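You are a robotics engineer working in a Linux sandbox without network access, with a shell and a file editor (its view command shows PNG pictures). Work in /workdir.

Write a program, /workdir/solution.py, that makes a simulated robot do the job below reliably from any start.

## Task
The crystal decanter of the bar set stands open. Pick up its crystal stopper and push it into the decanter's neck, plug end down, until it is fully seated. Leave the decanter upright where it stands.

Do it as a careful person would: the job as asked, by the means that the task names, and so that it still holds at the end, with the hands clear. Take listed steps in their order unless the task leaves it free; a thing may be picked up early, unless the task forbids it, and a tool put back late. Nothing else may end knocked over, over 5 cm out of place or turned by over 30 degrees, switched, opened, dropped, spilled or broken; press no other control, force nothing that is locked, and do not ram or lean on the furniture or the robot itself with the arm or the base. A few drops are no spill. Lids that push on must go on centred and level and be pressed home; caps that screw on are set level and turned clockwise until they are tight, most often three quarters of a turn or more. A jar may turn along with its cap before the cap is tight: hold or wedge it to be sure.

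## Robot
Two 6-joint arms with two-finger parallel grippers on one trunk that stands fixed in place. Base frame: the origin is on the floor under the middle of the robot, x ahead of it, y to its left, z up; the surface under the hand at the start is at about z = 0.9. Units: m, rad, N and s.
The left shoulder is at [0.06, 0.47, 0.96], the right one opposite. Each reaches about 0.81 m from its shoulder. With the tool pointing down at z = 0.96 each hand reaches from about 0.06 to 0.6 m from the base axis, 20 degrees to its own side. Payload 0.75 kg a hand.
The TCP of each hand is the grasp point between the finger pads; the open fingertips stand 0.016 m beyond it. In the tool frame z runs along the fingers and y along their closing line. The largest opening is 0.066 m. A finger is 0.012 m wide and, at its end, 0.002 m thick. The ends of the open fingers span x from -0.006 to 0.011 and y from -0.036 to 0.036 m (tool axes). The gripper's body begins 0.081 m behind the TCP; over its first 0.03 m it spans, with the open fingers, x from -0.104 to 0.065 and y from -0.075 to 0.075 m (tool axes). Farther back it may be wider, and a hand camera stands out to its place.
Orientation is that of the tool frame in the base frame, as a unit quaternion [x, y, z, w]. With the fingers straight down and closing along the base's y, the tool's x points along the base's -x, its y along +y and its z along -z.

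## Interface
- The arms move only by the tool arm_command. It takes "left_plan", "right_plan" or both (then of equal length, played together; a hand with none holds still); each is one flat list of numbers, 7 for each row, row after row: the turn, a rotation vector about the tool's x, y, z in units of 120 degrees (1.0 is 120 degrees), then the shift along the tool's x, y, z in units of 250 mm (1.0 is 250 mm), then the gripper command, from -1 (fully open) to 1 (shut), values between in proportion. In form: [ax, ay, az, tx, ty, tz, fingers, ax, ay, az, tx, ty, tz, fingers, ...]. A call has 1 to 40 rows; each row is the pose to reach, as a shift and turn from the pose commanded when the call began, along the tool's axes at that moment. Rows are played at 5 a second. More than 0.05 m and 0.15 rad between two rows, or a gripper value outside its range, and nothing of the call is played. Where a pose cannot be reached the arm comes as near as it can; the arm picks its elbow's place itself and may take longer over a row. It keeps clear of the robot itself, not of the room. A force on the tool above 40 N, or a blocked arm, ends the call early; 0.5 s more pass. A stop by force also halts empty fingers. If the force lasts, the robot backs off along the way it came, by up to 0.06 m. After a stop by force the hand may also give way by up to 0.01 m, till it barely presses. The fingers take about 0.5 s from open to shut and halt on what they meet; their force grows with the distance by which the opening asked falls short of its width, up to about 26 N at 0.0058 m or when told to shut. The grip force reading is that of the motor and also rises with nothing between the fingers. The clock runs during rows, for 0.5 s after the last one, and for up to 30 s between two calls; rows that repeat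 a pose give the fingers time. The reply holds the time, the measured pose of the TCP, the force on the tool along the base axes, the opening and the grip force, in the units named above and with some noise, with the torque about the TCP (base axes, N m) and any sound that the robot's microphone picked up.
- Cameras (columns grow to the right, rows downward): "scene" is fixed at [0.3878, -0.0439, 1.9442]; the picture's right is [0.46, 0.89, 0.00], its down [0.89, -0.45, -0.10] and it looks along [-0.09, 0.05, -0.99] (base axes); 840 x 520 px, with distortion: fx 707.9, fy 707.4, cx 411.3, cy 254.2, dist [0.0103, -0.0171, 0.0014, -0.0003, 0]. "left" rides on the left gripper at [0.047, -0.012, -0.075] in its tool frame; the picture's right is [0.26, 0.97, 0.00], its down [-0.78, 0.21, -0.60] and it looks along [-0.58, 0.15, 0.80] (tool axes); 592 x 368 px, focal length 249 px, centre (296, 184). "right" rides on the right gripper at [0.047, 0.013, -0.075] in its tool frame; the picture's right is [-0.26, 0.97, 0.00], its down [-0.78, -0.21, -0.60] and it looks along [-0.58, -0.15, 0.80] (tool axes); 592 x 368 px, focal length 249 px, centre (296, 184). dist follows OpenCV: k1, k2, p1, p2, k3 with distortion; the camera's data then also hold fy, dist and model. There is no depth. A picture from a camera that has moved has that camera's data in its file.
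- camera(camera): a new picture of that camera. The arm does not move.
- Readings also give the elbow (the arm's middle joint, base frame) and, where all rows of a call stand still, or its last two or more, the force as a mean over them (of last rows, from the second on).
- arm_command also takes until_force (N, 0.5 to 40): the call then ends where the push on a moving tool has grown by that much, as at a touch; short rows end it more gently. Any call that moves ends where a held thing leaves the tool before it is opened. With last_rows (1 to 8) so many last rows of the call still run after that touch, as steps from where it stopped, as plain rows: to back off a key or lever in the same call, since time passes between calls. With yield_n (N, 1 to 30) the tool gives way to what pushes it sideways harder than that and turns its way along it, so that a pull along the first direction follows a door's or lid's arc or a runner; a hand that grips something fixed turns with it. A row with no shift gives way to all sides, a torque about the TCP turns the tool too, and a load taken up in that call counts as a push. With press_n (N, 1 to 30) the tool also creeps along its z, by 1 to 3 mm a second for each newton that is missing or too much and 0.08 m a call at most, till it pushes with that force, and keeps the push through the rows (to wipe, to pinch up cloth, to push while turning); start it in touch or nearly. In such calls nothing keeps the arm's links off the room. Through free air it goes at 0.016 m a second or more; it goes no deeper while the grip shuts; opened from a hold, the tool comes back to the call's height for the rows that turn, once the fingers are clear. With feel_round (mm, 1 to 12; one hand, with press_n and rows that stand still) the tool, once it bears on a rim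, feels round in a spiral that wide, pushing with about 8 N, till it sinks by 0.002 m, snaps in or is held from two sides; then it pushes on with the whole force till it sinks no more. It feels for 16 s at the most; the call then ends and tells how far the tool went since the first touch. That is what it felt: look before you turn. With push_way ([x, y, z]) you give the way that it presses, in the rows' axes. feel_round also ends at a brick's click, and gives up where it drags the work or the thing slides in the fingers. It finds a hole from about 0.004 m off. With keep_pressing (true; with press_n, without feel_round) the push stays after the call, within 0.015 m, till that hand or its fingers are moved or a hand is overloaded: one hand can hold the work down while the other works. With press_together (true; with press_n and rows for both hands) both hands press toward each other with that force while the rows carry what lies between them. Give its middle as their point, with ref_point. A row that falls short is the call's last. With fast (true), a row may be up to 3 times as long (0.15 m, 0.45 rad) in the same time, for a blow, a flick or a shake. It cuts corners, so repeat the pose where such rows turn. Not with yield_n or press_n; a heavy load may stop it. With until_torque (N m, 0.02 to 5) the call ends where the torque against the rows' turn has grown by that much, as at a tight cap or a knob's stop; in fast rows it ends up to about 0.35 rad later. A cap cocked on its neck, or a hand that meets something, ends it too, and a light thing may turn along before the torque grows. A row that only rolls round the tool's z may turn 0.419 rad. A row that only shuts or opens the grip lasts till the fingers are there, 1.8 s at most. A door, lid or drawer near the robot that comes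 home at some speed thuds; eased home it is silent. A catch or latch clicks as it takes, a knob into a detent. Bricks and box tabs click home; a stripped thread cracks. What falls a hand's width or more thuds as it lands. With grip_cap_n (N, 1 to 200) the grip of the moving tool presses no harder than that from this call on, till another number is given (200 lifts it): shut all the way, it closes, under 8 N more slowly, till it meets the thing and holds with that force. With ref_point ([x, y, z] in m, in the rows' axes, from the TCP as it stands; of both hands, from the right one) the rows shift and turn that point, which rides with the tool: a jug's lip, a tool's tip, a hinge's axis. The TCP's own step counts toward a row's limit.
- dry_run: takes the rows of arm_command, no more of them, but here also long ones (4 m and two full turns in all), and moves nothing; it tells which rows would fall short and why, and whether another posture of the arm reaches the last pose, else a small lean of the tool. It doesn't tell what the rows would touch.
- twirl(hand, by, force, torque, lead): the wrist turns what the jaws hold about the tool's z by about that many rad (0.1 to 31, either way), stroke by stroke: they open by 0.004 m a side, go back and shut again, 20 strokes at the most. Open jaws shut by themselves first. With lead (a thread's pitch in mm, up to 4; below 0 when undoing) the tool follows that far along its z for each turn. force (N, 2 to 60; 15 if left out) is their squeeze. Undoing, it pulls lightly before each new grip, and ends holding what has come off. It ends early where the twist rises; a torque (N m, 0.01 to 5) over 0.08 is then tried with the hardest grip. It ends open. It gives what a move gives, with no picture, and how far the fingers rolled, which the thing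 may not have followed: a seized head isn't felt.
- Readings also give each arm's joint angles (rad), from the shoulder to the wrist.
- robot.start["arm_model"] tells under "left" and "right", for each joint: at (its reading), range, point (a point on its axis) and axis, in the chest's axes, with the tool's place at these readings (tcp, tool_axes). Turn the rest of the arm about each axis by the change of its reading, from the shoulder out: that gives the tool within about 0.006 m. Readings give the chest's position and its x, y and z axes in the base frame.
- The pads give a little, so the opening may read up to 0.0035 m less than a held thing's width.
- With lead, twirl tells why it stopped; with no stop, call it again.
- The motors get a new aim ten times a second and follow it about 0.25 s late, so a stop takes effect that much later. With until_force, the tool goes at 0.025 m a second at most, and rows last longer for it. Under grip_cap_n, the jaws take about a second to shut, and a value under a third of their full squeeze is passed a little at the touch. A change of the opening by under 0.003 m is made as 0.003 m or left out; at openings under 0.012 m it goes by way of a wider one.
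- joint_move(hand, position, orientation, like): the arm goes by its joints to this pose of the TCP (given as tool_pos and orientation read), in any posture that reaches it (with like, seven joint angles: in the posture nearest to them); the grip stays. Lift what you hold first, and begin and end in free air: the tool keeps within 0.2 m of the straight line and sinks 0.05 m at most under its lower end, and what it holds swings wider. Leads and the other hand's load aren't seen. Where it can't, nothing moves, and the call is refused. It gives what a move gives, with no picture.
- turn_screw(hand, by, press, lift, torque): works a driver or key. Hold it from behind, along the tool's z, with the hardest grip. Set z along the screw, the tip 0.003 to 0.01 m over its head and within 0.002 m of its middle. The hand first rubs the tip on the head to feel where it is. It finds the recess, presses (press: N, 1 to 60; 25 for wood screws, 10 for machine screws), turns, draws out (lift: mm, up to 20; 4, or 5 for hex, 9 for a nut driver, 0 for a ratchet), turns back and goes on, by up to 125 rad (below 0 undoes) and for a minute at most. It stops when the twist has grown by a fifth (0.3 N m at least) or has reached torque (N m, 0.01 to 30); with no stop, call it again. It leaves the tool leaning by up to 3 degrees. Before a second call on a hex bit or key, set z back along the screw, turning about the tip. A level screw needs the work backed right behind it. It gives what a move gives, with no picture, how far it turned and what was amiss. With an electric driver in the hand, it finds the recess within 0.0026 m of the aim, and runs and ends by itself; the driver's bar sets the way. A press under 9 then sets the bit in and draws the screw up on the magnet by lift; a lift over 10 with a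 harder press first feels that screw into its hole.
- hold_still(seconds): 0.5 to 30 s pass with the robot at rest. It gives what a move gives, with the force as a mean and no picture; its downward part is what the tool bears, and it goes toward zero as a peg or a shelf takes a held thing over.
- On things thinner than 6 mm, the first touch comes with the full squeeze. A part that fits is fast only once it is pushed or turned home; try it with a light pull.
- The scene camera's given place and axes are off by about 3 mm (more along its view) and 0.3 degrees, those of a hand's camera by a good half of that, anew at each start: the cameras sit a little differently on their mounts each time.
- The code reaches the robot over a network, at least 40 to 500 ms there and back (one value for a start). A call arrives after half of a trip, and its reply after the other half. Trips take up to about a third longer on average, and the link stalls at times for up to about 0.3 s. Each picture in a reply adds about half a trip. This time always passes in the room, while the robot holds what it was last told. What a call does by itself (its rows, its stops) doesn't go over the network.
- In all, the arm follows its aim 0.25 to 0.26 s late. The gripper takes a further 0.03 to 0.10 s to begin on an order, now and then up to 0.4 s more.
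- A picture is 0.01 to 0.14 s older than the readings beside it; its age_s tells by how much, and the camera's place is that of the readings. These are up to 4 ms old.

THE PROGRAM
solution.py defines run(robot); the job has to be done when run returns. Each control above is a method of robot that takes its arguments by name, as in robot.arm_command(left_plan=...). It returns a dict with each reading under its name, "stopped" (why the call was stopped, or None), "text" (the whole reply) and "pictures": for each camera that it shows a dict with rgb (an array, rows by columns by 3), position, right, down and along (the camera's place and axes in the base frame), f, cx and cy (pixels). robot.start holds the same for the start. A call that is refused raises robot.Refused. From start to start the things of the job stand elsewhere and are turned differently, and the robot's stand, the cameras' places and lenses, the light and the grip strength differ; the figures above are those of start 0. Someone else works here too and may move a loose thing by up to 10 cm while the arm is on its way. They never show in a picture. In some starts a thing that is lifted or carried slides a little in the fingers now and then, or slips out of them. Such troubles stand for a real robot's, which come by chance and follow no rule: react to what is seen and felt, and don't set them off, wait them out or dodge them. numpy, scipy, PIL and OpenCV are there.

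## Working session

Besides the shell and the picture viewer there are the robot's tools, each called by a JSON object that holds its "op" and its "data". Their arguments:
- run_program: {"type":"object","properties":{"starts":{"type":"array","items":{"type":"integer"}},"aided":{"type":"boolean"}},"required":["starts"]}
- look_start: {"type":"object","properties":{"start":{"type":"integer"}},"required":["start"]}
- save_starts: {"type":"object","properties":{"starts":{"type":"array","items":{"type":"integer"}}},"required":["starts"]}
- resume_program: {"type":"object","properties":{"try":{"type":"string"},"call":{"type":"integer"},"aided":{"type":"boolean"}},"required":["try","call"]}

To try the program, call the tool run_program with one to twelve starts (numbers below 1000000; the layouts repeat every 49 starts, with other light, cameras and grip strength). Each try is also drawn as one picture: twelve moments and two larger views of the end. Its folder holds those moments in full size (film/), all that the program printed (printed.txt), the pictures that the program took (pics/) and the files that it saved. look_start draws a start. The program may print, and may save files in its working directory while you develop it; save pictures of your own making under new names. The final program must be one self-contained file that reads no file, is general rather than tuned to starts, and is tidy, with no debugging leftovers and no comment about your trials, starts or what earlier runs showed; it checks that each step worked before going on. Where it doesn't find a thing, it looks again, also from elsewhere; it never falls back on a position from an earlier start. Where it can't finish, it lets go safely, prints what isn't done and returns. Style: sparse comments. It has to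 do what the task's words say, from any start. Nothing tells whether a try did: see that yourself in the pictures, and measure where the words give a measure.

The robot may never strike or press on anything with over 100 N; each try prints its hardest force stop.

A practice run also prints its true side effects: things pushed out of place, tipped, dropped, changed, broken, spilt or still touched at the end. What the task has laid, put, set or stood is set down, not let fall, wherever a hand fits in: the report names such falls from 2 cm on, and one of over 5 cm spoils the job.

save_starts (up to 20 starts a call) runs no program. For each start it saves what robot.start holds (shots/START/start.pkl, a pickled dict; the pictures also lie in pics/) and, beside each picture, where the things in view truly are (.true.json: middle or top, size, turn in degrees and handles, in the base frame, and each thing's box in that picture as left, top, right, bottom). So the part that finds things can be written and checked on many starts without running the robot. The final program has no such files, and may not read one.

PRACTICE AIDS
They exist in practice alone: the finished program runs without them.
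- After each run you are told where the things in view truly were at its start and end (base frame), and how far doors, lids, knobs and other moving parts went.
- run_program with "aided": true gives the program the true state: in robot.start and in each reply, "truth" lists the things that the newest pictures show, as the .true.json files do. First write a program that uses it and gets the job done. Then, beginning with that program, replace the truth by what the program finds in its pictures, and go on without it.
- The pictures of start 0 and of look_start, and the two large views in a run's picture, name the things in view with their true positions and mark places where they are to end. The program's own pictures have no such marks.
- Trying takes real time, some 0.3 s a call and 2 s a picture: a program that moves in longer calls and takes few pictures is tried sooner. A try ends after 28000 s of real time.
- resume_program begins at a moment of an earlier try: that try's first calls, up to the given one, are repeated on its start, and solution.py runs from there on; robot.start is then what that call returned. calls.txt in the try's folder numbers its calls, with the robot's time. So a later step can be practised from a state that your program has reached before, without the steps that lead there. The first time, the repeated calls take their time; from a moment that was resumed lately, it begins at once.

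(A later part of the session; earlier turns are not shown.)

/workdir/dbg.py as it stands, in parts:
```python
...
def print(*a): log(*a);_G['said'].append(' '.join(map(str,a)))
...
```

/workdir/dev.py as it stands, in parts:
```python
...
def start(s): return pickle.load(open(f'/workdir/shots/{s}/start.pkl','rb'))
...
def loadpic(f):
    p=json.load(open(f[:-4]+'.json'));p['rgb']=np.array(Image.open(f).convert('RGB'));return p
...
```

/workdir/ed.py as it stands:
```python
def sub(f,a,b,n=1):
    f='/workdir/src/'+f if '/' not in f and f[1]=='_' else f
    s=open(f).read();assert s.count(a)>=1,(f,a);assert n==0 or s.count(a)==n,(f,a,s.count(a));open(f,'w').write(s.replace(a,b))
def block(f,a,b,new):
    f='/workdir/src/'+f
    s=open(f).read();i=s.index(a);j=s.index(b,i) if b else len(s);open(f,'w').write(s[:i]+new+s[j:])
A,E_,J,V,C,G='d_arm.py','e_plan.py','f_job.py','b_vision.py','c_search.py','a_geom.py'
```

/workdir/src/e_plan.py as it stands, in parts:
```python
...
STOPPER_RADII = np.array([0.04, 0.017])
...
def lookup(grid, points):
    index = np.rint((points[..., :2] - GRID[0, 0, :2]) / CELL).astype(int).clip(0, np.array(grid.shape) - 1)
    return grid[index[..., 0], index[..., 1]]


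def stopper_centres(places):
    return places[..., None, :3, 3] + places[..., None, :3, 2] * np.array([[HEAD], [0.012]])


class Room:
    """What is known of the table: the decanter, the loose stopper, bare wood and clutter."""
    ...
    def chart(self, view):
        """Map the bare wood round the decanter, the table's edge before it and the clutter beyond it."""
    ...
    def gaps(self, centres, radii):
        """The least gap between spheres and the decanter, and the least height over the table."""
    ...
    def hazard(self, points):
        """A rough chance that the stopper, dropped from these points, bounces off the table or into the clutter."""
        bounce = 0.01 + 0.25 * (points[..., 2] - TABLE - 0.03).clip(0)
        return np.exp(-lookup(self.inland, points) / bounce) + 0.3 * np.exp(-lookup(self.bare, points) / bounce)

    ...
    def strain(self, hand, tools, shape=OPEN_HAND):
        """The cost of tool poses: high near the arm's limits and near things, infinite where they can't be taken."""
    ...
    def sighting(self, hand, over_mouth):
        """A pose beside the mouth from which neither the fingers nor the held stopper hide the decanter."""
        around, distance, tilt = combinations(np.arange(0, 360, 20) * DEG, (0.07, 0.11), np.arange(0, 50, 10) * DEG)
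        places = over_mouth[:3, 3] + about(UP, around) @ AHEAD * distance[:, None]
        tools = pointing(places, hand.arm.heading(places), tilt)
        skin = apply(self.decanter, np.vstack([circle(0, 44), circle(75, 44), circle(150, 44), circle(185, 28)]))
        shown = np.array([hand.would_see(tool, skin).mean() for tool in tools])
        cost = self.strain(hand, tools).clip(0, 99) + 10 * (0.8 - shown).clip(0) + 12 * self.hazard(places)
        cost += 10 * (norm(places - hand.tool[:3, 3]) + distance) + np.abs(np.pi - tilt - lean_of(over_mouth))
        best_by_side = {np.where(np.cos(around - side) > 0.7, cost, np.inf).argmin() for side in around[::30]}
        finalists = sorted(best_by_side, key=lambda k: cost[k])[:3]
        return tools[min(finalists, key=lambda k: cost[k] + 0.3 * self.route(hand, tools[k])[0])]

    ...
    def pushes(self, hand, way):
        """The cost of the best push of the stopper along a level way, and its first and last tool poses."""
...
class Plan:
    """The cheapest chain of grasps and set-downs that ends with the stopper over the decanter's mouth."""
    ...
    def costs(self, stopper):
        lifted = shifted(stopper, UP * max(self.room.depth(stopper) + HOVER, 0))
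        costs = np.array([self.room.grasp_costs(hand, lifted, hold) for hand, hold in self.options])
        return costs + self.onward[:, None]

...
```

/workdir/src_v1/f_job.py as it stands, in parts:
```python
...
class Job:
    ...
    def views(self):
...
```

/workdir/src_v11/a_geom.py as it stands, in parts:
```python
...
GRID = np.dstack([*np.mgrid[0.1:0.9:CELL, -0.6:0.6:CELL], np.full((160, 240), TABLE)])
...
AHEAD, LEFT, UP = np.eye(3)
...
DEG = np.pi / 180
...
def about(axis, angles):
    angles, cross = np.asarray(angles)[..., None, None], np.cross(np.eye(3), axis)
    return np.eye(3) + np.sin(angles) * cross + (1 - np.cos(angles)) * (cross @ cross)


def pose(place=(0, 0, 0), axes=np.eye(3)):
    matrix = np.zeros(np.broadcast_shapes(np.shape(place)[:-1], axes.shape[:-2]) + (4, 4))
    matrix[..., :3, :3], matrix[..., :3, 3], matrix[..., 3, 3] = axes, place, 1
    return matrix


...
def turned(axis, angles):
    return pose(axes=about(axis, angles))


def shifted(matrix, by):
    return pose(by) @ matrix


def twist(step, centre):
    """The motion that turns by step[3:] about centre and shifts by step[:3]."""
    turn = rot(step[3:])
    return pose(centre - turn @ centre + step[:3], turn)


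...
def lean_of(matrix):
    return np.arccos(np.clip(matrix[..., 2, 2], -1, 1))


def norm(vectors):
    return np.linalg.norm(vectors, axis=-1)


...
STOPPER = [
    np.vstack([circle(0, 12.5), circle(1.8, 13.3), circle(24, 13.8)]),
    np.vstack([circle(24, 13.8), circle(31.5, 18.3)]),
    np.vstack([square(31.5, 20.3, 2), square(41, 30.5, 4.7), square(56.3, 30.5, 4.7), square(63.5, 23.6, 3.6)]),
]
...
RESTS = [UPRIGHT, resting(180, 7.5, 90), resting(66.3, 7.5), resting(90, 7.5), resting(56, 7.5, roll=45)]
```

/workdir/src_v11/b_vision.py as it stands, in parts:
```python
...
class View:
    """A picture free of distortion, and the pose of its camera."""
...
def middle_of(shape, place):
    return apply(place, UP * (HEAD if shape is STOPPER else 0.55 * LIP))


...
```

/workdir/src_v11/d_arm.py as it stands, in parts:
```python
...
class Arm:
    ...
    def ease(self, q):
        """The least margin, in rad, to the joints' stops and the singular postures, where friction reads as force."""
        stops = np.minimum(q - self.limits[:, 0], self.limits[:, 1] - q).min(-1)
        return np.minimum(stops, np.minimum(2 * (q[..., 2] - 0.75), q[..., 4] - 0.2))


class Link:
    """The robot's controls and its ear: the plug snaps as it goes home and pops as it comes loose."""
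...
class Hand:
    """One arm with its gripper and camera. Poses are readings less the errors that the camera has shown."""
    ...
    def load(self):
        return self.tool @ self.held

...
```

```bash
cd /workdir && cat > /tmp/e.py <<'E'
from ed import *
sub(E_,'''        cost = self.strain(hand, tools).clip(0, 99) + 10 * (0.8 - shown).clip(0) + 12 * self.hazard(places)
''','''        cost = self.strain(hand, tools).clip(0, 99) + 12 * self.hazard(places) + 4 / (shown + 0.1)
''')
E
PYTHONPATH=. python /tmp/e.py; python t46.py '04[3-9]*' '05*' > /tmp/w26.txt 2>/dev/null; tail -n1 /tmp/w26.txt; diff /tmp/w25.txt /tmp/w26.txt | grep '^[<>]' | cut -c1-170 | sort -k2,2 -s | head -60; awk '{for(i=1;i<=NF;i++) if($i=="int" && $(i+1)>0.09 || $i=="shown" && $(i+1)<0.3) print}' /tmp/w26.txt; echo;  awk '{for(i=1;i<=NF;i++) if($i=="shown" && $(i+1)<0.3) print}' /tmp/w10.txt
```

```text
[0.04628972412982054, 0.28797122321881946, 0.36943832984779484, 0.47380050505050514] [0.11 0.69 0.73 0.77]
< 043_start232 r from [0.37 0.09] dec [ 0.31 -0.13] sight [ 0.05 -0.1 ] worst [ 0.32 -0.12  1.16] hz 0.28 int 0.050 len 0.54 mouth 0.28 shown 0.71
> 043_start232 r from [0.37 0.09] dec [ 0.31 -0.13] sight [ 0.03 -0.06] worst [ 0.31 -0.13  1.16] hz 0.28 int 0.046 len 0.48 mouth 0.28 shown 0.56
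< 048_start1 l from [0.43 0.15] dec [ 0.37 -0.06] sight [0.01 0.07] worst [0.38 0.01 1.16] hz 0.33 int 0.063 len 0.42 mouth 0.28 shown 0.32
> 048_start1 l from [0.43 0.15] dec [ 0.37 -0.06] sight [0.02 0.11] worst [0.39 0.05 1.16] hz 0.41 int 0.068 len 0.39 mouth 0.28 shown 0.40
< 048_start13 l from [0.43 0.16] dec [ 0.46 -0.01] sight [-0.02  0.11] worst [ 0.46 -0.01  1.16] hz 0.14 int 0.025 len 0.31 mouth 0.14 shown 0.38
> 048_start13 l from [0.43 0.16] dec [ 0.46 -0.01] sight [-0.02  0.11] worst [ 0.46 -0.    1.16] hz 0.14 int 0.025 len 0.33 mouth 0.14 shown 0.44
< 048_start48 l from [0.43 0.2 ] dec [0.44 0.02] sight [-0.02  0.11] worst [0.44 0.04 1.16] hz 0.14 int 0.026 len 0.31 mouth 0.14 shown 0.45
> 048_start48 l from [0.43 0.2 ] dec [0.44 0.02] sight [0.02 0.11] worst [0.45 0.05 1.16] hz 0.14 int 0.025 len 0.32 mouth 0.14 shown 0.47
< 050_start25 r from [0.43 0.12] dec [ 0.49 -0.07] sight [-0.01 -0.07] worst [ 0.48 -0.13  1.21] hz 0.32 int 0.117 len 0.50 mouth 0.21 shown 0.34
> 050_start25 r from [0.43 0.12] dec [ 0.49 -0.07] sight [-0.07  0.02] worst [ 0.42 -0.04  1.16] hz 0.54 int 0.097 len 0.33 mouth 0.21 shown 0.38
< 051_start27 r from [0.46 0.06] dec [ 0.42 -0.15] sight [0.05 0.05] worst [ 0.42 -0.15  1.16] hz 0.28 int 0.044 len 0.37 mouth 0.28 shown 0.00
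> 051_start27 r from [0.46 0.06] dec [ 0.42 -0.15] sight [ 0.01 -0.07] worst [ 0.43 -0.28  1.21] hz 0.45 int 0.101 len 0.60 mouth 0.28 shown 0.48
< 051_start44 r from [0.43 0.09] dec [ 0.43 -0.11] sight [0.07 0.02] worst [0.39 0.02 1.1 ] hz 0.35 int 0.072 len 0.44 mouth 0.28 shown 0.00
> 051_start44 r from [0.43 0.09] dec [ 0.43 -0.11] sight [-0.05  0.04] worst [ 0.37 -0.06  1.16] hz 0.58 int 0.110 len 0.38 mouth 0.28 shown 0.46
< 053_start309 l from [0.43 0.1 ] dec [ 0.35 -0.03] sight [0.05 0.1 ] worst [ 0.35 -0.03  1.16] hz 0.58 int 0.056 len 0.32 mouth 0.58 shown 0.28
> 053_start309 l from [0.43 0.1 ] dec [ 0.35 -0.03] sight [0.02 0.11] worst [ 0.35 -0.03  1.16] hz 0.58 int 0.067 len 0.33 mouth 0.58 shown 0.38
< 053_start333 l from [0.43 0.2 ] dec [0.35 0.05] sight [0.06 0.1 ] worst [0.35 0.05 1.16] hz 0.41 int 0.041 len 0.32 mouth 0.41 shown 0.38
> 053_start333 l from [0.43 0.2 ] dec [0.35 0.05] sight [0.02 0.11] worst [0.35 0.05 1.16] hz 0.41 int 0.055 len 0.33 mouth 0.41 shown 0.50
< 054_start15 l from [0.43 0.09] dec [ 0.34 -0.04] sight [0.05 0.1 ] worst [ 0.34 -0.04  1.16] hz 0.47 int 0.044 len 0.32 mouth 0.47 shown 0.29
> 054_start15 l from [0.43 0.09] dec [ 0.34 -0.04] sight [0.02 0.11] worst [ 0.34 -0.04  1.16] hz 0.47 int 0.058 len 0.33 mouth 0.47 shown 0.39
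< 054_start22 r from [0.4  0.06] dec [ 0.37 -0.12] sight [0.05 0.04] worst [ 0.37 -0.12  1.16] hz 0.28 int 0.032 len 0.33 mouth 0.28 shown 0.00
> 054_start22 r from [0.4  0.06] dec [ 0.37 -0.12] sight [ 0.02 -0.11] worst [ 0.37 -0.16  1.16] hz 0.28 int 0.068 len 0.54 mouth 0.28 shown 0.64
< 054_start5 l from [0.38 0.2 ] dec [ 0.3  -0.06] sight [0.05 0.1 ] worst [ 0.3  -0.06  1.16] hz 0.59 int 0.057 len 0.36 mouth 0.59 shown 0.39
> 054_start5 l from [0.38 0.2 ] dec [ 0.3  -0.06] sight [0.02 0.11] worst [ 0.3  -0.06  1.16] hz 0.59 int 0.065 len 0.36 mouth 0.59 shown 0.44
< 055_start15 l from [0.43 0.33] dec [ 0.34 -0.04] sight [0.05 0.1 ] worst [ 0.34 -0.04  1.16] hz 0.47 int 0.045 len 0.51 mouth 0.47 shown 0.32
> 055_start15 l from [0.43 0.33] dec [ 0.34 -0.04] sight [0.02 0.11] worst [ 0.34 -0.04  1.16] hz 0.47 int 0.059 len 0.53 mouth 0.47 shown 0.40
< 056_start1 l from [0.43 0.15] dec [ 0.37 -0.06] sight [0.01 0.07] worst [0.38 0.01 1.16] hz 0.32 int 0.060 len 0.39 mouth 0.28 shown 0.33
> 056_start1 l from [0.43 0.15] dec [ 0.37 -0.06] sight [0.02 0.11] worst [0.39 0.05 1.16] hz 0.40 int 0.067 len 0.39 mouth 0.28 shown 0.41
< [0.04449887788886076, 0.28000629993906595, 0.36732505254858544, 0.45233585858585856] [0.12 0.69 0.73 0.77]
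> [0.04628972412982054, 0.28797122321881946, 0.36943832984779484, 0.47380050505050514] [0.11 0.69 0.73 0.77]
043_start264 r from [0.4  0.12] dec [ 0.38 -0.09] sight [ 0.02 -0.11] worst [ 0.4  -0.26  1.21] hz 0.43 int 0.104 len 0.73 mouth 0.24 shown 0.70
049_start30 r from [0.43 0.09] dec [ 0.44 -0.09] sight [-0.07  0.02] worst [ 0.37 -0.06  1.16] hz 0.54 int 0.093 len 0.33 mouth 0.32 shown 0.49
050_start25 r from [0.43 0.12] dec [ 0.49 -0.07] sight [-0.07  0.02] worst [ 0.42 -0.04  1.16] hz 0.54 int 0.097 len 0.33 mouth 0.21 shown 0.38
051_start27 r from [0.46 0.06] dec [ 0.42 -0.15] sight [ 0.01 -0.07] worst [ 0.43 -0.28  1.21] hz 0.45 int 0.101 len 0.60 mouth 0.28 shown 0.48
051_start44 r from [0.43 0.09] dec [ 0.43 -0.11] sight [-0.05  0.04] worst [ 0.37 -0.06  1.16] hz 0.58 int 0.110 len 0.38 mouth 0.28 shown 0.46
054_start19 r from [0.4  0.12] dec [ 0.38 -0.09] sight [ 0.02 -0.11] worst [ 0.39 -0.26  1.21] hz 0.44 int 0.107 len 0.73 mouth 0.25 shown 0.68
056_start37 l from [0.48 0.2 ] dec [0.42 0.  ] sight [0.02 0.11] worst [0.43 0.01 1.16] hz 0.26 int 0.040 len 0.34 mouth 0.26 shown 0.29

053_start309 l from [0.43 0.1 ] dec [ 0.35 -0.03] sight [0.05 0.1 ] worst [ 0.35 -0.03  1.16] hz 0.58 int 0.056 len 0.32 mouth 0.58 shown 0.28
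054_start15 l from [0.43 0.09] dec [ 0.34 -0.04] sight [0.05 0.1 ] worst [ 0.34 -0.04  1.16] hz 0.47 int 0.044 len 0.32 mouth 0.47 shown 0.29
056_start37 l from [0.48 0.2 ] dec [0.42 0.  ] sight [0.02 0.11] worst [0.43 0.01 1.16] hz 0.26 int 0.040 len 0.34 mouth 0.26 shown 0.29
```

```bash
cd /workdir && grep -v "tile\|^    call" runs/056_start14/log.txt | cut -c1-170 | sed -n '/DROP/,$p' | grep "==\|TRUE\|Trouble\|identify S" | head -40; echo; grep -n -B12 -m1 "did not get there" runs/056_start33/log.txt | cut -c1-420; grep -A8 -m1 "did not get there" runs/056_start33/log.txt | cut -c1-420
```

```text
Trouble: forced slip.
    TRUE sto [0.378, 0.036, 0.927] y-43.0 t57 dec [0.383, -0.057, 0.994] y-68.0 t0
== survey t 69.4 call 31
    TRUE dec [0.383, -0.057, 0.994] y-68.0 t0
    TRUE sto [0.378, 0.036, 0.927] y-43.0 t57 dec [0.383, -0.057, 0.994] y-68.0 t0
== on_decanter t 84.4 call 36
  identify S [386.8  44.  930. ] ['0.15', '0.16', '0.24', '0.22', '0.33'] [391.7  42.4 937.6] 56
== nudge t 94.3 call 40
    TRUE sto [0.438, 0.059, 0.924] y-68.0 t65 dec [0.383, -0.057, 0.994] y-68.0 t0
== survey t 123.7 call 48
    TRUE dec [0.383, -0.057, 0.994] y-68.0 t0
    TRUE sto [0.438, 0.059, 0.924] y-68.0 t65 dec [0.383, -0.057, 0.994] y-68.0 t0
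== on_decanter t 137.9 call 53
  identify S [447.   60.5 930. ] ['0.16', '0.18', '0.40', '0.25', '0.27'] [452.9  65.7 931. ] 66
== nudge t 148.2 call 57
    TRUE sto [0.492, 0.034, 0.924] y-81.0 t65 dec [0.383, -0.057, 0.994] y-68.0 t0
== survey t 176.8 call 65
    TRUE dec [0.383, -0.057, 0.994] y-68.0 t0
== on_decanter t 190.7 call 70
    TRUE sto [0.492, 0.034, 0.924] y-81.0 t65 dec [0.383, -0.057, 0.994] y-68.0 t0
  identify S [496.9  36.  930. ] ['0.15', '0.20', '0.37', '0.22', '0.28'] [508.2  37.4 931. ] 66
== nudge t 200.7 call 74
Trouble: the left arm is at the end of its reach.
    TRUE sto [0.566, 0.033, 0.924] y-79.0 t65 dec [0.383, -0.057, 0.994] y-68.0 t0
== survey t 229.0 call 84
    TRUE dec [0.383, -0.057, 0.994] y-68.0 t0
== on_decanter t 244.0 call 89
    TRUE sto [0.566, 0.033, 0.924] y-79.0 t65 dec [0.383, -0.057, 0.994] y-68.0 t0
  identify S [568.7  35.5 930. ] ['0.17', '0.18', '0.36', '0.16', '0.25'] [581.6  37.6 931. ] 66
== nudge t 254.3 call 93
Trouble: the left arm is at the end of its reach.
    TRUE sto [0.62, 0.022, 0.924] y-72.0 t65 dec [0.383, -0.057, 0.994] y-68.0 t0
== survey t 281.7 call 103
    TRUE dec [0.383, -0.057, 0.994] y-68.0 t0
== on_decanter t 297.0 call 108
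    TRUE sto [0.62, 0.022, 0.924] y-72.0 t65 dec [0.383, -0.057, 0.994] y-68.0 t0
  identify S [660.6  40.8 930. ] ['0.13', '0.18', '0.31', '0.18', '0.19'] [636.1  27.  931. ] 66
== nudge t 310.7 call 114
Trouble: no hand can get at the stopper.
== survey t 320.2 call 118

943-  look left NOT PLACED [0. 0. 0. 0. 0. 0.]
944-    call 854 t 2032.7 [0.6102, 0.2603, 1.0846] [25.5, -4.6, 6.4] 0.0659 elbow 1.162 follow<_ff<move 
945-  look left NOT PLACED [0. 0. 0. 0. 0. 0.]
946-  identify S [711.3  91.5 931. ] ['0.16', '0.15', '0.18', '0.19', '0.19'] [755.4  85.9 936.6] 98
947-   tile 192 pic 372
948-    call 856 t 2038.1 [0.5408, 0.123, 1.0552] [-20.5, 18.7, -12.0] 0.0659 elbow 0.86 follow<_ff<move 
949-  look left NOT PLACED [0. 0. 0. 0. 0. 0.]
950-  look left placed [-0.4  0.3  0.5  0.1 -0.2 -0.1]
951-  identify S [658.7 110.  914.8] ['0.15', '0.18', '0.17', '0.19', '0.18'] [687.9 112.3 930.5] 90
952-   tile 193 pic 374
953-  look right NOT PLACED [0. 0. 0. 0. 0. 0.]
954-    call 863 t 2061.0 [0.0161, -0.5446, 1.0524] [-2.6, 2.7, 8.1] 0.0659 elbow 2.358 follow<_ff<move right hand out of reach, approached as far as the arm can: row 38 (row 38: joint 5 at its end (1 is at the shoulder); short by 0.007 m and 0.052 rad)
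955:Trouble: the right arm did not get there (out of reach).
Trouble: the right arm did not get there (out of reach).
    call 864 t 2062.3 [0.0165, -0.5455, 1.0619] [-0.2, -5.3, -13.5] 0.0659 elbow 2.323 follow<_ff<line 
    call 865 t 2063.7 [0.0184, -0.543, 1.0792] [-1.1, -5.7, -13.0] 0.0659 elbow 2.258 follow<_ff<line right hand out of reach, approached as far as the arm can: row 4 (row 4: joint 5 at its end (1 is at the shoulder); short by 0.004 m and 0.0 rad)
Trouble: the right arm did not get there (out of reach).
    call 866 t 2065.1 [0.0189, -0.5424, 1.0903] [5.5, -1.4, -13.5] 0.0659 elbow 2.217 follow<_ff<line 
    call 867 t 2066.0 [0.0185, -0.5422, 1.0936] [2.2, -1.5, -14.7] 0.0659 elbow 2.204 follow<_ff<line right hand out of reach, approached as far as the arm can: row 2 (row 2: joint 5 at its end (1 is at the shoulder); short by 0.008 m and 0.0 rad)
Trouble: the right arm did not get there (out of reach).
== survey t 2066.0 call 867
    call 868 t 2067.4 [0.0243, -0.5439, 1.0965] [2.1, -0.9, -12.3] 0.0659 elbow 2.19 follow<_ff<move right hand out of reach, approached as far as the arm can: row 4 (row 4: joint 5 at its end (1 is at the shoulder); short by 0.008 m and 0.052 rad)
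```

View /workdir/runs/056_start14/film.png

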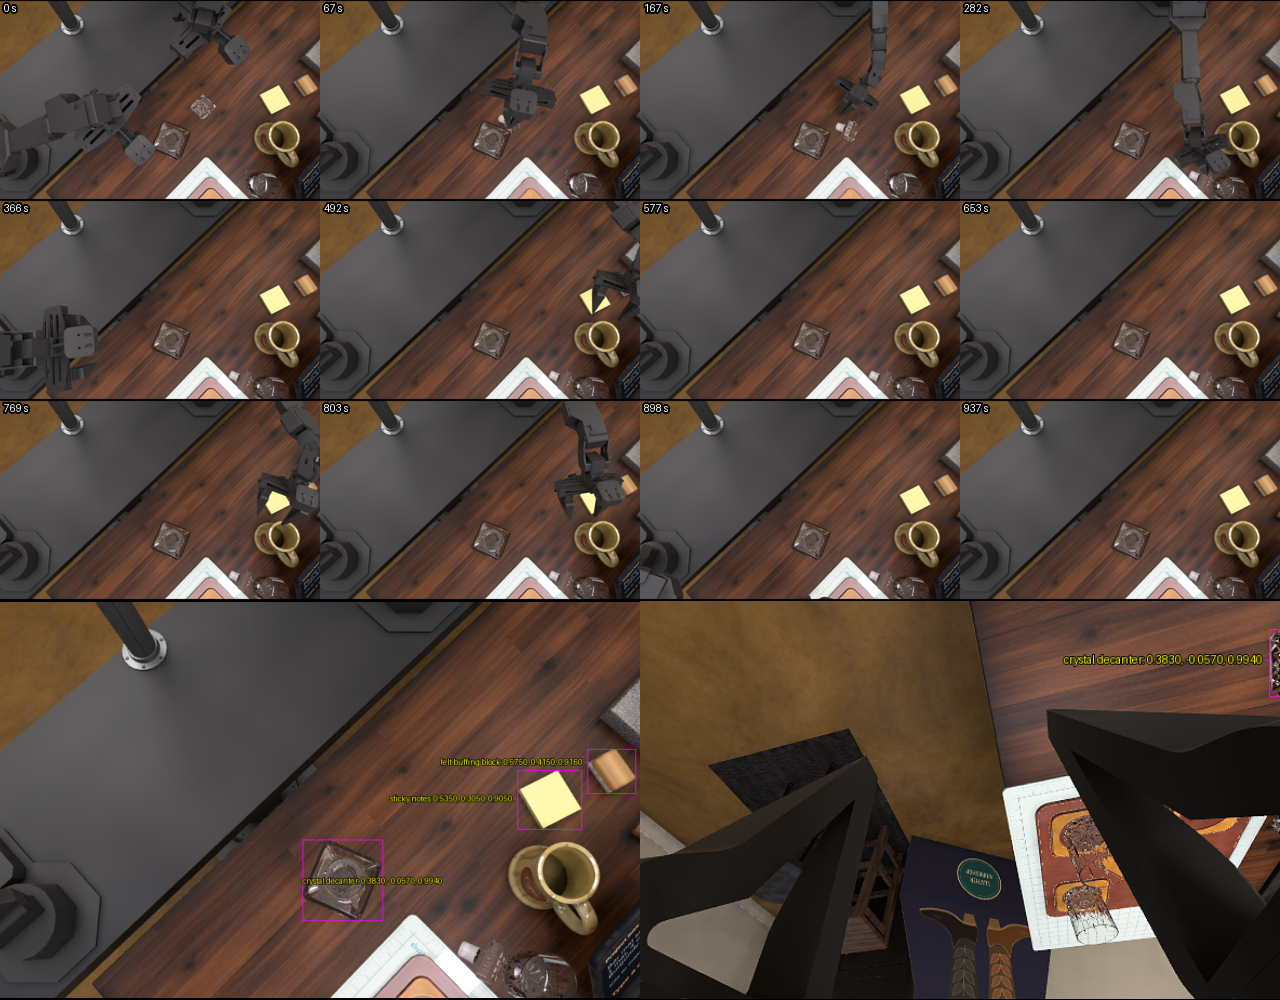

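```bash
cd /workdir && cat > t48.py <<'E'
from dev import *
import sys
d='runs/056_start14'
V=pickle.load(open(d+'/views.pkl','rb'))
W=[v for v in V if v['decanter'] is not None and v['stopper'] is not None]
class R: start=start(0)
hands=[Hand(Link(R),n) for n in('left','right')]
for h in hands: h.error=[v for v in V if v['hand']==h.name][3]['error']
v=View(loadpic(sorted(glob.glob(d+'/pics/*_scene.png'))[1]))
room=Room();room.decanter,room.stopper=W[0]['decanter'],W[0]['stopper'];room.chart(v)
N=[v for v in V if v['who']=='nudge']
for u in N[:3]:
    room.stopper=u['stopper'];P=Plan(room,hands);S=room.stopper
    print('head',middle_of(STOPPER,S)*1000,'axis',S[:3,2])
    middle = GRID.reshape(-1, 3)[np.argmax(room.bare.clip(0, 0.1) - 0.05 * norm(GRID - room.decanter[:3, 3]))];print(middle)
    for a in range(0,360,20):
        way=about(UP,a*DEG)@AHEAD;goal=shifted(S,way*.06);head=middle_of(STOPPER,goal)
        crowded = max(0.16 - norm((head - room.decanter[:3, 3])[:2]), 0)
        c=[room.pushes(h,way)[0] for h in hands]
        print('  %3d goal %.1f crowd %.1f hz %.1f mid %.1f push L %.1f R %.1f'%(a,P.costs(goal).min(),100*crowded,40*room.hazard(head),10*norm(head-middle),*c))
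E
python t48.py
```

```text
head [391.67  42.36 937.6 ] axis [0.78 0.27 0.56]
[ 0.39 -0.05  0.9 ]
    0 goal 1.5 crowd 4.1 hz 0.0 mid 1.2 push L 1.3 R inf
   20 goal 1.5 crowd 2.6 hz 0.0 mid 1.4 push L 2.3 R inf
   40 goal 1.7 crowd 1.4 hz 0.0 mid 1.5 push L 4.7 R inf
   60 goal 1.4 crowd 0.6 hz 0.0 mid 1.6 push L inf R inf
   80 goal 1.2 crowd 0.3 hz 0.0 mid 1.6 push L inf R inf
  100 goal 1.2 crowd 0.4 hz 0.0 mid 1.6 push L inf R inf
  120 goal 1.2 crowd 1.0 hz 0.0 mid 1.6 push L inf R inf
  140 goal 1.2 crowd 1.9 hz 0.0 mid 1.5 push L inf R inf
  160 goal 1.3 crowd 3.3 hz 0.0 mid 1.3 push L 1.8 R inf
  180 goal 1.8 crowd 5.0 hz 0.0 mid 1.2 push L 1.2 R inf
  200 goal 6.2 crowd 7.0 hz 0.0 mid 1.0 push L 1.1 R inf
  220 goal inf crowd 9.1 hz 0.0 mid 0.8 push L 1.5 R inf
  240 goal inf crowd 11.0 hz 0.0 mid 0.6 push L 2.5 R inf
  260 goal inf crowd 12.2 hz 0.0 mid 0.5 push L 3.4 R inf
  280 goal inf crowd 11.8 hz 0.0 mid 0.6 push L inf R inf
  300 goal inf crowd 10.1 hz 0.0 mid 0.7 push L 4.1 R inf
  320 goal inf crowd 8.0 hz 0.1 mid 0.9 push L 2.4 R inf
  340 goal 2.1 crowd 6.0 hz 0.1 mid 1.1 push L 1.5 R inf
head [452.9   65.71 931.03] axis [0.85 0.34 0.4 ]
[ 0.39 -0.05  0.9 ]
    0 goal inf crowd 0.0 hz 0.0 mid 1.8 push L 1.0 R inf
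   20 goal inf crowd 0.0 hz 0.0 mid 1.9 push L 1.4 R inf
   40 goal inf crowd 0.0 hz 0.0 mid 2.0 push L 4.0 R inf
   60 goal 3.8 crowd 0.0 hz 0.0 mid 2.0 push L inf R inf
   80 goal 3.3 crowd 0.0 hz 0.0 mid 2.0 push L inf R inf
  100 goal 3.3 crowd 0.0 hz 0.0 mid 1.9 push L inf R inf
  120 goal 3.3 crowd 0.0 hz 0.0 mid 1.8 push L inf R inf
  140 goal 2.9 crowd 0.0 hz 0.0 mid 1.6 push L inf R inf
  160 goal inf crowd 1.8 hz 0.0 mid 1.5 push L 5.5 R inf
  180 goal inf crowd 3.9 hz 0.0 mid 1.2 push L 1.9 R inf
  200 goal inf crowd 5.9 hz 0.0 mid 1.1 push L 2.7 R inf
  220 goal inf crowd 7.5 hz 0.0 mid 0.9 push L 2.0 R inf
  240 goal inf crowd 8.1 hz 0.0 mid 0.8 push L 1.5 R inf
  260 goal inf crowd 7.5 hz 0.0 mid 0.9 push L 1.1 R inf
  280 goal inf crowd 5.9 hz 0.2 mid 1.0 push L 1.0 R inf
  300 goal inf crowd 3.9 hz 0.5 mid 1.2 push L 1.0 R inf
  320 goal inf crowd 1.8 hz 0.7 mid 1.4 push L 1.0 R inf
  340 goal inf crowd 0.0 hz 0.1 mid 1.6 push L 1.0 R inf
head [508.22  37.43 931.03] axis [0.91 0.13 0.4 ]
[ 0.39 -0.05  0.9 ]
    0 goal inf crowd 0.0 hz 0.4 mid 2.1 push L 2.5 R inf
   20 goal inf crowd 0.0 hz 0.0 mid 2.1 push L 5.5 R inf
   40 goal inf crowd 0.0 hz 0.0 mid 2.2 push L inf R inf
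   60 goal inf crowd 0.0 hz 0.0 mid 2.1 push L inf R inf
   80 goal inf crowd 0.0 hz 0.0 mid 2.0 push L inf R inf
  100 goal inf crowd 0.0 hz 0.0 mid 1.9 push L inf R inf
  120 goal inf crowd 0.0 hz 0.0 mid 1.7 push L inf R inf
  140 goal inf crowd 0.7 hz 0.0 mid 1.6 push L inf R inf
  160 goal inf crowd 2.8 hz 0.0 mid 1.3 push L inf R inf
  180 goal inf crowd 4.7 hz 0.0 mid 1.2 push L 7.2 R inf
  200 goal inf crowd 6.1 hz 0.0 mid 1.0 push L 7.5 R inf
  220 goal inf crowd 6.4 hz 0.2 mid 1.0 push L 5.9 R inf
  240 goal inf crowd 5.7 hz 1.7 mid 1.1 push L 5.2 R inf
  260 goal inf crowd 4.1 hz 12.0 mid 1.2 push L 3.6 R inf
  280 goal inf crowd 2.0 hz 12.0 mid 1.4 push L 1.4 R inf
  300 goal inf crowd 0.0 hz 12.0 mid 1.6 push L 1.2 R inf
  320 goal inf crowd 0.0 hz 12.0 mid 1.8 push L 1.1 R inf
  340 goal inf crowd 0.0 hz 2.8 mid 2.0 push L 1.4 R inf
```

```bash
cd /workdir && cat > t49.py <<'E'
from dev import *
import sys
class R: start=start(0)
hands=[Hand(Link(R),n) for n in('left','right')]
def options(P):
    room=P.room;S=room.stopper;o=[]
    middle = GRID.reshape(-1, 3)[np.argmax(room.bare.clip(0, 0.1) - 0.05 * norm(GRID - room.decanter[:3, 3]))]
    for way in about(UP, np.arange(0, 360, 20) * DEG) @ AHEAD:
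        goal=shifted(S,way*.06);head=middle_of(STOPPER,goal)
        if room.gaps(stopper_centres(goal), STOPPER_RADII)[0] < -0.01 or lookup(room.inland, head) < 0.03: continue
        c=min(room.pushes(h,way)[0] for h in hands)
        if not np.isfinite(c): continue
        crowded = max(0.16 - norm((head - room.decanter[:3, 3])[:2]), 0)
        far=min(norm((head-h.arm.shoulder)[:2]) for h in hands)
        o.append((goal,c,P.costs(goal).min(),crowded,room.hazard(head),norm(head-middle),far))
    return o
POL={'old':lambda g,c,v,cr,hz,m,f:c+min(v,15)+100*cr+40*hz+10*m,
     'far':lambda g,c,v,cr,hz,m,f:c+min(v,15)+100*cr+40*hz+10*m+100*max(f-.5,0),
     'far2':lambda g,c,v,cr,hz,m,f:c+min(v,20)+50*cr+40*hz+10*m+100*max(f-.5,0)}
seen=set();part=int(sys.argv[1])
for d in sorted(glob.glob('runs/0[345]*')):
    s=int(d.split('start')[1])%49
    if s in seen or s%2!=part: continue
    try: V=pickle.load(open(d+'/views.pkl','rb'))
    except Exception: continue
    W=[v for v in V if v['decanter'] is not None and v['stopper'] is not None]
    if not W: continue
    seen.add(s);rng=np.random.default_rng(s)
    room=Room();room.decanter,room.stopper=W[0]['decanter'],W[0]['stopper'];room.chart(View(loadpic(sorted(glob.glob(d+'/pics/*_scene.png'))[1])))
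    room.stopper=shifted(RESTS[2][0],room.stopper[:3,3]*(1,1,0));P=Plan(room,hands);n=0
    while n<14:
        a=rng.uniform(0,2*np.pi);p=room.decanter[:3,3]*(1,1,0)+rng.uniform(.08,.2)*np.array([np.cos(a),np.sin(a),0])
        F=RESTS[rng.choice(5,p=[.03,.25,.55,.1,.07])];S=shifted(F[rng.integers(len(F))],p)
        if room.gaps(stopper_centres(S),STOPPER_RADII)[0]<-.008 or lookup(room.bare,p)<.025: continue
        n+=1;room.stopper=S
        if np.isfinite(P.costs(S).min()): print(s,'direct',flush=True);continue
        res={};cache={}
        for name,pol in POL.items():
            room.stopper=S;r2=np.random.default_rng(n);res[name]='X'
            for k in range(7):
                key=room.stopper.tobytes()
                if key not in cache: cache[key]=options(P)
                o=cache[key]
                if not o: res[name]='stuck%d'%k;break
                G=min(o,key=lambda x:pol(*x))[0];m=middle_of(STOPPER,G)*(1,1,0)
                G=twist(np.r_[r2.normal(0,.008,2),0,0,0,r2.normal(0,20)*DEG],m)@G
                if 50<lean_of(G)/DEG<60: G=pose(m)@turned(UP,np.arctan2(G[1,2],G[0,2]))@RESTS[2][0]
                room.stopper=G
                if np.isfinite(P.costs(G).min()): res[name]=str(k+1);break
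        print(s,'nudge',(p-room.decanter[:3,3])[:2],room.decanter[:2,3],int(lean_of(S)/DEG),*res.values(),flush=True)
E
export OMP_NUM_THREADS=1 OPENBLAS_NUM_THREADS=1; (timeout 3000 python t49.py 0 > /tmp/n0.txt 2>&1 &) ; timeout 3000 python t49.py 1 > /tmp/n1.txt 2>&1; sleep 5; cat /tmp/n0.txt /tmp/n1.txt | grep -c direct; cat /tmp/n0.txt /tmp/n1.txt | grep nudge | awk '{print $(NF-2),$(NF-1),$NF}' | sort | uniq -c | sort -rn
```

```text
Still running in the background as job /tmp/bash_jobs.1000/45d8b11d3486 (pid 13104).
```

```bash
cd /workdir && cat > /tmp/v.py <<'E'
import pickle,glob,numpy as np
np.set_printoptions(precision=2,suppress=True,linewidth=200)
V=pickle.load(open('runs/056_start33/views.pkl','rb'))
for v in [v for v in V if v['hand']=='right'][-3:]: print(v['q'],v['tool'][:3,3],v['tool'][:3,2])
m=pickle.load(open('shots/0/start.pkl','rb'))['arm_model']['right'];print(np.array(m['range']))
Q=[];W=[]
for d in sorted(glob.glob('runs/0[345]*')):
    try: V=pickle.load(open(d+'/views.pkl','rb'))
    except Exception: continue
    for v in V: Q.append(v['q']*([1,1,1,1,1,1] if v['hand']=='right' else [-1,1,1,-1,1,-1]));W.append(v['who'])
Q=np.array(Q);W=np.array(W)
r=np.hypot(.3,.0596)*np.sin(Q[:,1]+np.arctan2(.0596,.3))+.3*np.sin(Q[:,1]+Q[:,2])
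for w in set(W): print(w,(W==w).sum());print(np.percentile(np.c_[Q,r][W==w],[0,1,99,100],axis=0))
E
python /tmp/v.py
```

```text
[ 0.04 -0.03  1.9   0.71  0.81 -1.2 ] [ 0.49 -0.36  1.03] [ 0.47  0.52 -0.72]
[ 0.45  0.07  1.2  -0.02  1.6  -0.01] [ 0.44 -0.29  1.15] [ 0.23  0.12 -0.97]
[-2.76 -1.2   2.23 -0.74  2.82  2.18] [ 0.18 -0.38  1.14] [ 0.59  0.43 -0.68]
[[-3.05  3.05]
 [-1.82  1.22]
 [ 0.    0.  ]
 [ 0.03  3.11]
 [-3.05  3.05]
 [-1.83  2.2 ]
 [-3.05  3.05]]
pick 2023
[[-1.53 -0.59  0.59 -1.18  0.46 -2.9   0.18]
 [-1.35 -0.22  0.73 -1.14  0.6  -2.43  0.28]
 [ 1.34  0.79  2.12  1.19  1.81  2.01  0.55]
 [ 1.49  0.86  2.34  1.25  2.02  2.55  0.57]]
line_up 540
[[-1.28 -0.3   0.22 -0.82  0.69 -1.19  0.26]
 [-1.18 -0.25  0.56 -0.64  0.74 -0.76  0.28]
 [ 1.08  0.59  1.67  0.61  1.4   0.89  0.49]
 [ 1.16  0.74  1.75  0.88  1.56  1.13  0.5 ]]
nudge 18
[[-1.05  0.08  0.2  -0.83  0.9  -1.02  0.38]
 [-1.02  0.08  0.21 -0.82  0.91 -0.96  0.38]
 [ 0.02  0.84  1.5   0.61  1.51  1.26  0.53]
 [ 0.12  0.84  1.5   0.63  1.51  1.27  0.54]]
set_down 186
[[-1.27 -0.21  0.75 -1.12  0.69 -2.4   0.29]
 [-1.15 -0.05  0.78 -1.1   0.74 -1.65  0.32]
 [ 1.22  0.75  1.98  1.13  1.82  1.94  0.55]
 [ 1.27  0.77  2.03  1.24  1.85  2.5   0.55]]
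insert 271
[[-1.05 -0.34  0.45 -0.1   1.08 -0.11  0.24]
 [-1.03 -0.21  0.78 -0.1   1.08 -0.1   0.29]
 [ 0.97  0.36  1.52  0.11  1.84  0.07  0.44]
 [ 0.97  0.56  1.64  0.14  1.95  0.08  0.46]]
inspect 4484
[[-2.76 -1.2   0.57 -0.9   0.46 -1.6   0.  ]
 [-1.09 -0.76  0.84 -0.72  0.63 -1.11  0.11]
 [ 1.19  0.51  2.18  0.71  1.75  1.15  0.5 ]
 [ 1.7   0.6   2.44  0.93  2.82  2.18  0.52]]
```

```bash
cd /workdir && cat > /tmp/e.py <<'E'
from ed import *
sub(A,'''        return np.minimum(stops, np.minimum(2 * (q[..., 2] - 0.75), q[..., 4] - 0.2))
''','''        waist, shoulder, elbow, _, wrist, _ = np.moveaxis(q, -1, 0)
        outreach = np.sin(shoulder + 0.2) + np.sin(shoulder + elbow)
        return np.min([stops, 2 - np.abs(waist), 2 * outreach - 0.5, 2 * (elbow - 0.75), wrist - 0.2], axis=0)
''')
E
PYTHONPATH=. python /tmp/e.py; wc -l /tmp/n0.txt /tmp/n1.txt
```

```text
 117 /tmp/n0.txt
 102 /tmp/n1.txt
 219 total
```

```bash
cat /tmp/bash_jobs.1000/45d8b11d3486/stdout; cat /tmp/n0.txt /tmp/n1.txt | grep nudge | grep "X\|stuck" | head -50; tail -n2 /tmp/n0.txt; pgrep -f t49
```

```text
302
    124 X X X
     68 1 1 1
     19 stuck0 stuck0 stuck0
     10 stuck1 stuck1 stuck1
     10 2 2 2
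      6 stuck5 X X
      6 stuck4 X X
      6 stuck3 X X
      5 stuck2 X X
      4 stuck6 X X
      3 stuck4 2 2
      3 stuck1 stuck2 stuck2
      3 3 2 2
      2 stuck4 stuck2 stuck2
      2 stuck3 stuck2 stuck1
      2 stuck3 stuck1 stuck1
      2 stuck3 2 2
      2 stuck1 stuck2 stuck3
      2 2 1 1
      2 1 2 2
      1 stuck5 1 1
      1 stuck4 stuck4 stuck4
      1 stuck4 stuck1 stuck1
      1 stuck3 stuck3 stuck3
      1 stuck3 stuck3 stuck2
      1 stuck3 2 3
      1 stuck2 stuck2 stuck2
      1 stuck2 stuck1 stuck1
      1 stuck2 3 3
      1 stuck1 stuck1 5
      1 stuck1 stuck1 1
      1 stuck1 X X
      1 X stuck5 stuck3
      1 X stuck3 stuck3
      1 X X stuck2
      1 X X stuck1
      1 X 4 4
      1 7 7 stuck3
      1 7 2 2
      1 6 6 stuck1
      1 6 6 4
      1 5 stuck1 stuck1
      1 4 5 5
      1 4 4 4
      1 4 3 stuck1
      1 3 3 3
      1 3 2 3
      1 3 1 1
      1 2 5 5
      1 2 2 1
      1 2 1 2
      1 1 3 3
      1 1 2 1
26 nudge [-0.11  0.01] [ 0.41 -0.01] 180 X X X
26 nudge [0.07 0.13] [ 0.41 -0.01] 180 stuck3 X X
26 nudge [-0.1   0.16] [ 0.41 -0.01] 180 X X X
26 nudge [0.09 0.14] [ 0.41 -0.01] 180 stuck3 X X
26 nudge [ 0.12 -0.11] [ 0.41 -0.01] 180 stuck2 X X
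26 nudge [0.16 0.07] [ 0.41 -0.01] 66 stuck2 X X
26 nudge [ 0.02 -0.16] [ 0.41 -0.01] 180 X X X
26 nudge [-0.1 -0.1] [ 0.41 -0.01] 180 stuck6 X X
28 nudge [-0.06 -0.06] [ 0.45 -0.03] 180 X X X
28 nudge [-0.09 -0.12] [ 0.45 -0.03] 180 X X X
28 nudge [ 0.06 -0.06] [ 0.45 -0.03] 180 stuck3 stuck3 stuck3
28 nudge [0.07 0.12] [ 0.45 -0.03] 66 stuck4 2 2
32 nudge [ 0.  -0.1] [ 0.46 -0.2 ] 180 X X X
32 nudge [0.02 0.09] [ 0.46 -0.2 ] 180 stuck1 stuck1 stuck1
34 nudge [-0.08 -0.15] [ 0.38 -0.11] 180 X X X
34 nudge [ 0.12 -0.04] [ 0.38 -0.11] 66 4 3 stuck1
34 nudge [0.04 0.07] [ 0.38 -0.11] 66 5 stuck1 stuck1
34 nudge [0.07 0.13] [ 0.38 -0.11] 180 X X X
34 nudge [-0.05  0.14] [ 0.38 -0.11] 180 X X X
36 nudge [ 0.08 -0.08] [ 0.31 -0.13] 180 X X X
36 nudge [0.02 0.11] [ 0.31 -0.13] 180 X X X
36 nudge [-0.03  0.15] [ 0.31 -0.13] 180 X X X
36 nudge [0.06 0.07] [ 0.31 -0.13] 180 X X X
38 nudge [-0.11 -0.11] [ 0.52 -0.08] 180 X X X
38 nudge [0.05 0.16] [ 0.52 -0.08] 180 stuck4 X X
38 nudge [0.03 0.08] [ 0.52 -0.08] 180 stuck2 stuck2 stuck2
38 nudge [0.04 0.17] [ 0.52 -0.08] 66 stuck3 2 2
40 nudge [0.12 0.1 ] [ 0.36 -0.13] 180 X X stuck1
40 nudge [0.11 0.03] [ 0.36 -0.13] 180 stuck0 stuck0 stuck0
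40 nudge [ 0.03 -0.1 ] [ 0.36 -0.13] 180 X X X
40 nudge [-0.04  0.11] [ 0.36 -0.13] 180 X X X
40 nudge [0.13 0.15] [ 0.36 -0.13] 66 X X stuck2
2 nudge [-0.14 -0.1 ] [ 0.48 -0.15] 180 X X X
2 nudge [0.08 0.11] [ 0.48 -0.15] 66 stuck1 stuck1 stuck1
2 nudge [0.07 0.06] [ 0.48 -0.15] 180 stuck0 stuck0 stuck0
2 nudge [-0.1  -0.02] [ 0.48 -0.15] 180 X X X
2 nudge [0.05 0.09] [ 0.48 -0.15] 66 stuck1 stuck1 stuck1
2 nudge [0.06 0.05] [ 0.48 -0.15] 90 stuck0 stuck0 stuck0
46 nudge [ 0.07 -0.05] [ 0.28 -0.07] 180 X X X
46 nudge [-0.02 -0.17] [ 0.28 -0.07] 180 X X X
46 nudge [0.   0.15] [ 0.28 -0.07] 180 X X X
46 nudge [ 0.02 -0.13] [ 0.28 -0.07] 180 X X X
48 nudge [-0.05 -0.18] [0.44 0.02] 180 X X X
48 nudge [0.05 0.16] [0.44 0.02] 180 X X X
48 nudge [0.02 0.14] [0.44 0.02] 180 X X X
44 nudge [0.08 0.08] [ 0.43 -0.11] 66 stuck2 stuck1 stuck1
44 nudge [0.1  0.16] [ 0.43 -0.11] 180 stuck2 X X
44 nudge [-0.06  0.19] [ 0.43 -0.11] 180 stuck5 X X
44 nudge [0.14 0.12] [ 0.43 -0.11] 66 stuck1 stuck1 5
44 nudge [ 0.05 -0.18] [ 0.43 -0.11] 180 X X X
20 nudge [0.   0.12] [ 0.31 -0.06] 66 1 1 1
22 nudge [-0.07  0.08] [ 0.37 -0.12] 180 X X X
13108
13110
```

```bash
cd /workdir; pkill -f t49; cat /tmp/n0.txt /tmp/n1.txt | grep nudge | awk '$(NF-3)!=180{a=($(NF-2)~/^[0-9]/);b=($(NF-1)~/^[0-9]/);c=($NF~/^[0-9]/);n++;A+=a;B+=b;C+=c}END{print n,A,B,C}';  cat /tmp/n0.txt /tmp/n1.txt | grep nudge | awk '$(NF-3)!=180 && $(NF-1)!~/^[0-9]/' | sort -t'[' -k2 | head -50
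sed -i 's/n+=1;room.stopper=S$/n+=1;room.stopper=S;P=Plan(room,hands)/; s/p=\[.03,.25,.55,.1,.07\]/p=[0,1,0,0,0]/; s/while n<14/while n<4/' t49.py
export OMP_NUM_THREADS=1 OPENBLAS_NUM_THREADS=1; (timeout 550 python t49.py 0 > /tmp/m0.txt 2>&1 &) ; timeout 550 python t49.py 1 > /tmp/m1.txt 2>&1;  cat /tmp/m0.txt /tmp/m1.txt | grep -c direct;  cat /tmp/m0.txt /tmp/m1.txt | grep nudge
```

```text
151 103 111 110
27 nudge [ 0.07 -0.04] [ 0.42 -0.14] 66 stuck4 stuck2 stuck2
25 nudge [ 0.07 -0.04] [ 0.49 -0.06] 66 stuck0 stuck0 stuck0
27 nudge [ 0.07 -0.05] [ 0.42 -0.14] 66 stuck4 stuck2 stuck2
27 nudge [ 0.07 -0.05] [ 0.42 -0.14] 90 stuck3 stuck3 stuck2
3 nudge [ 0.07 -0.06] [0.51 0.04] 90 stuck0 stuck0 stuck0
29 nudge [ 0.1  -0.02] [0.44 0.06] 66 stuck0 stuck0 stuck0
10 nudge [ 0.1  -0.03] [ 0.38 -0.08] 66 X stuck5 stuck3
27 nudge [ 0.13 -0.01] [ 0.42 -0.14] 66 stuck3 stuck1 stuck1
16 nudge [0.01 0.09] [ 0.45 -0.14] 66 stuck3 stuck2 stuck1
34 nudge [0.04 0.07] [ 0.38 -0.11] 66 5 stuck1 stuck1
2 nudge [0.05 0.09] [ 0.48 -0.15] 66 stuck1 stuck1 stuck1
2 nudge [0.06 0.05] [ 0.48 -0.15] 90 stuck0 stuck0 stuck0
25 nudge [0.06 0.06] [ 0.49 -0.06] 56 stuck0 stuck0 stuck0
45 nudge [0.07 0.06] [ 0.34 -0.2 ] 66 stuck0 stuck0 stuck0
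47 nudge [0.08 0.01] [ 0.38 -0.11] 66 stuck0 stuck0 stuck0
35 nudge [0.08 0.08] [ 0.36 -0.15] 66 stuck1 stuck1 stuck1
44 nudge [0.08 0.08] [ 0.43 -0.11] 66 stuck2 stuck1 stuck1
43 nudge [0.08 0.09] [ 0.43 -0.08] 66 stuck4 stuck1 stuck1
2 nudge [0.08 0.11] [ 0.48 -0.15] 66 stuck1 stuck1 stuck1
35 nudge [0.09 0.  ] [ 0.36 -0.15] 0 stuck1 stuck1 stuck1
33 nudge [0.09 0.03] [ 0.35 -0.16] 66 stuck0 stuck0 stuck0
25 nudge [0.09 0.06] [ 0.49 -0.06] 66 stuck0 stuck0 stuck0
43 nudge [0.09 0.08] [ 0.43 -0.08] 66 stuck1 stuck1 stuck1
25 nudge [0.09 0.12] [ 0.49 -0.06] 66 stuck1 stuck2 stuck2
18 nudge [0.1  0.01] [ 0.38 -0.03] 66 stuck0 stuck0 stuck0
29 nudge [0.1  0.05] [0.44 0.06] 66 stuck1 stuck1 stuck1
25 nudge [0.1  0.12] [ 0.49 -0.06] 66 stuck1 stuck2 stuck2
25 nudge [0.1 0. ] [ 0.49 -0.06] 56 stuck0 stuck0 stuck0
43 nudge [0.1 0.1] [ 0.43 -0.08] 90 stuck3 stuck1 stuck1
11 nudge [0.1 0.1] [ 0.44 -0.09] 66 stuck1 stuck1 stuck1
37 nudge [0.11 0.05] [ 0.42 -0.  ] 66 stuck4 stuck4 stuck4
41 nudge [0.11 0.11] [ 0.46 -0.03] 66 stuck1 stuck2 stuck3
37 nudge [0.12 0.  ] [ 0.42 -0.  ] 0 stuck0 stuck0 stuck0
22 nudge [0.13 0.04] [ 0.37 -0.12] 66 X X stuck4
29 nudge [0.13 0.04] [0.44 0.06] 66 stuck1 stuck1 stuck1
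41 nudge [0.13 0.1 ] [ 0.46 -0.03] 66 stuck1 stuck1 1
40 nudge [0.13 0.15] [ 0.36 -0.13] 66 X X stuck2
44 nudge [0.14 0.12] [ 0.43 -0.11] 66 stuck1 stuck1 5
26 nudge [0.16 0.07] [ 0.41 -0.01] 66 stuck2 X X
41 nudge [0.16 0.11] [ 0.46 -0.03] 66 stuck1 stuck2 stuck2
169
28 nudge [-0.06 -0.06] [ 0.45 -0.03] 180 1 1 1
40 nudge [0.11 0.03] [ 0.36 -0.13] 180 stuck0 stuck0 stuck0
4 nudge [ 0.12 -0.01] [ 0.32 -0.06] 180 2 2 2
10 nudge [ 0.1  -0.03] [ 0.38 -0.08] 180 3 3 3
22 nudge [-0.07  0.08] [ 0.37 -0.12] 180 1 1 1
22 nudge [0.13 0.04] [ 0.37 -0.12] 180 2 2 2
31 nudge [-0.04  0.08] [ 0.51 -0.18] 180 2 2 2
35 nudge [0.09 0.  ] [ 0.36 -0.15] 180 stuck1 stuck1 stuck1
45 nudge [0.07 0.06] [ 0.34 -0.2 ] 180 stuck0 stuck0 stuck0
5 nudge [0.12 0.04] [ 0.3  -0.05] 180 1 1 1
11 nudge [0.1 0.1] [ 0.44 -0.09] 180 1 stuck1 stuck1
15 nudge [ 0.11 -0.07] [ 0.35 -0.03] 180 1 1 1
17 nudge [ 0.06 -0.08] [0.32 0.03] 180 1 1 1
17 nudge [ 0.04 -0.07] [0.32 0.03] 180 1 1 1
23 nudge [-0.05  0.07] [ 0.47 -0.02] 180 1 1 1
25 nudge [0.04 0.07] [ 0.49 -0.06] 180 stuck1 stuck1 stuck1
25 nudge [0.1 0. ] [ 0.49 -0.06] 180 stuck0 stuck0 stuck0
25 nudge [ 0.11 -0.06] [ 0.49 -0.06] 180 stuck1 stuck1 stuck1
29 nudge [0.13 0.04] [0.44 0.06] 180 stuck1 stuck1 stuck1
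33 nudge [0.09 0.03] [ 0.35 -0.16] 180 stuck0 stuck0 stuck0
```

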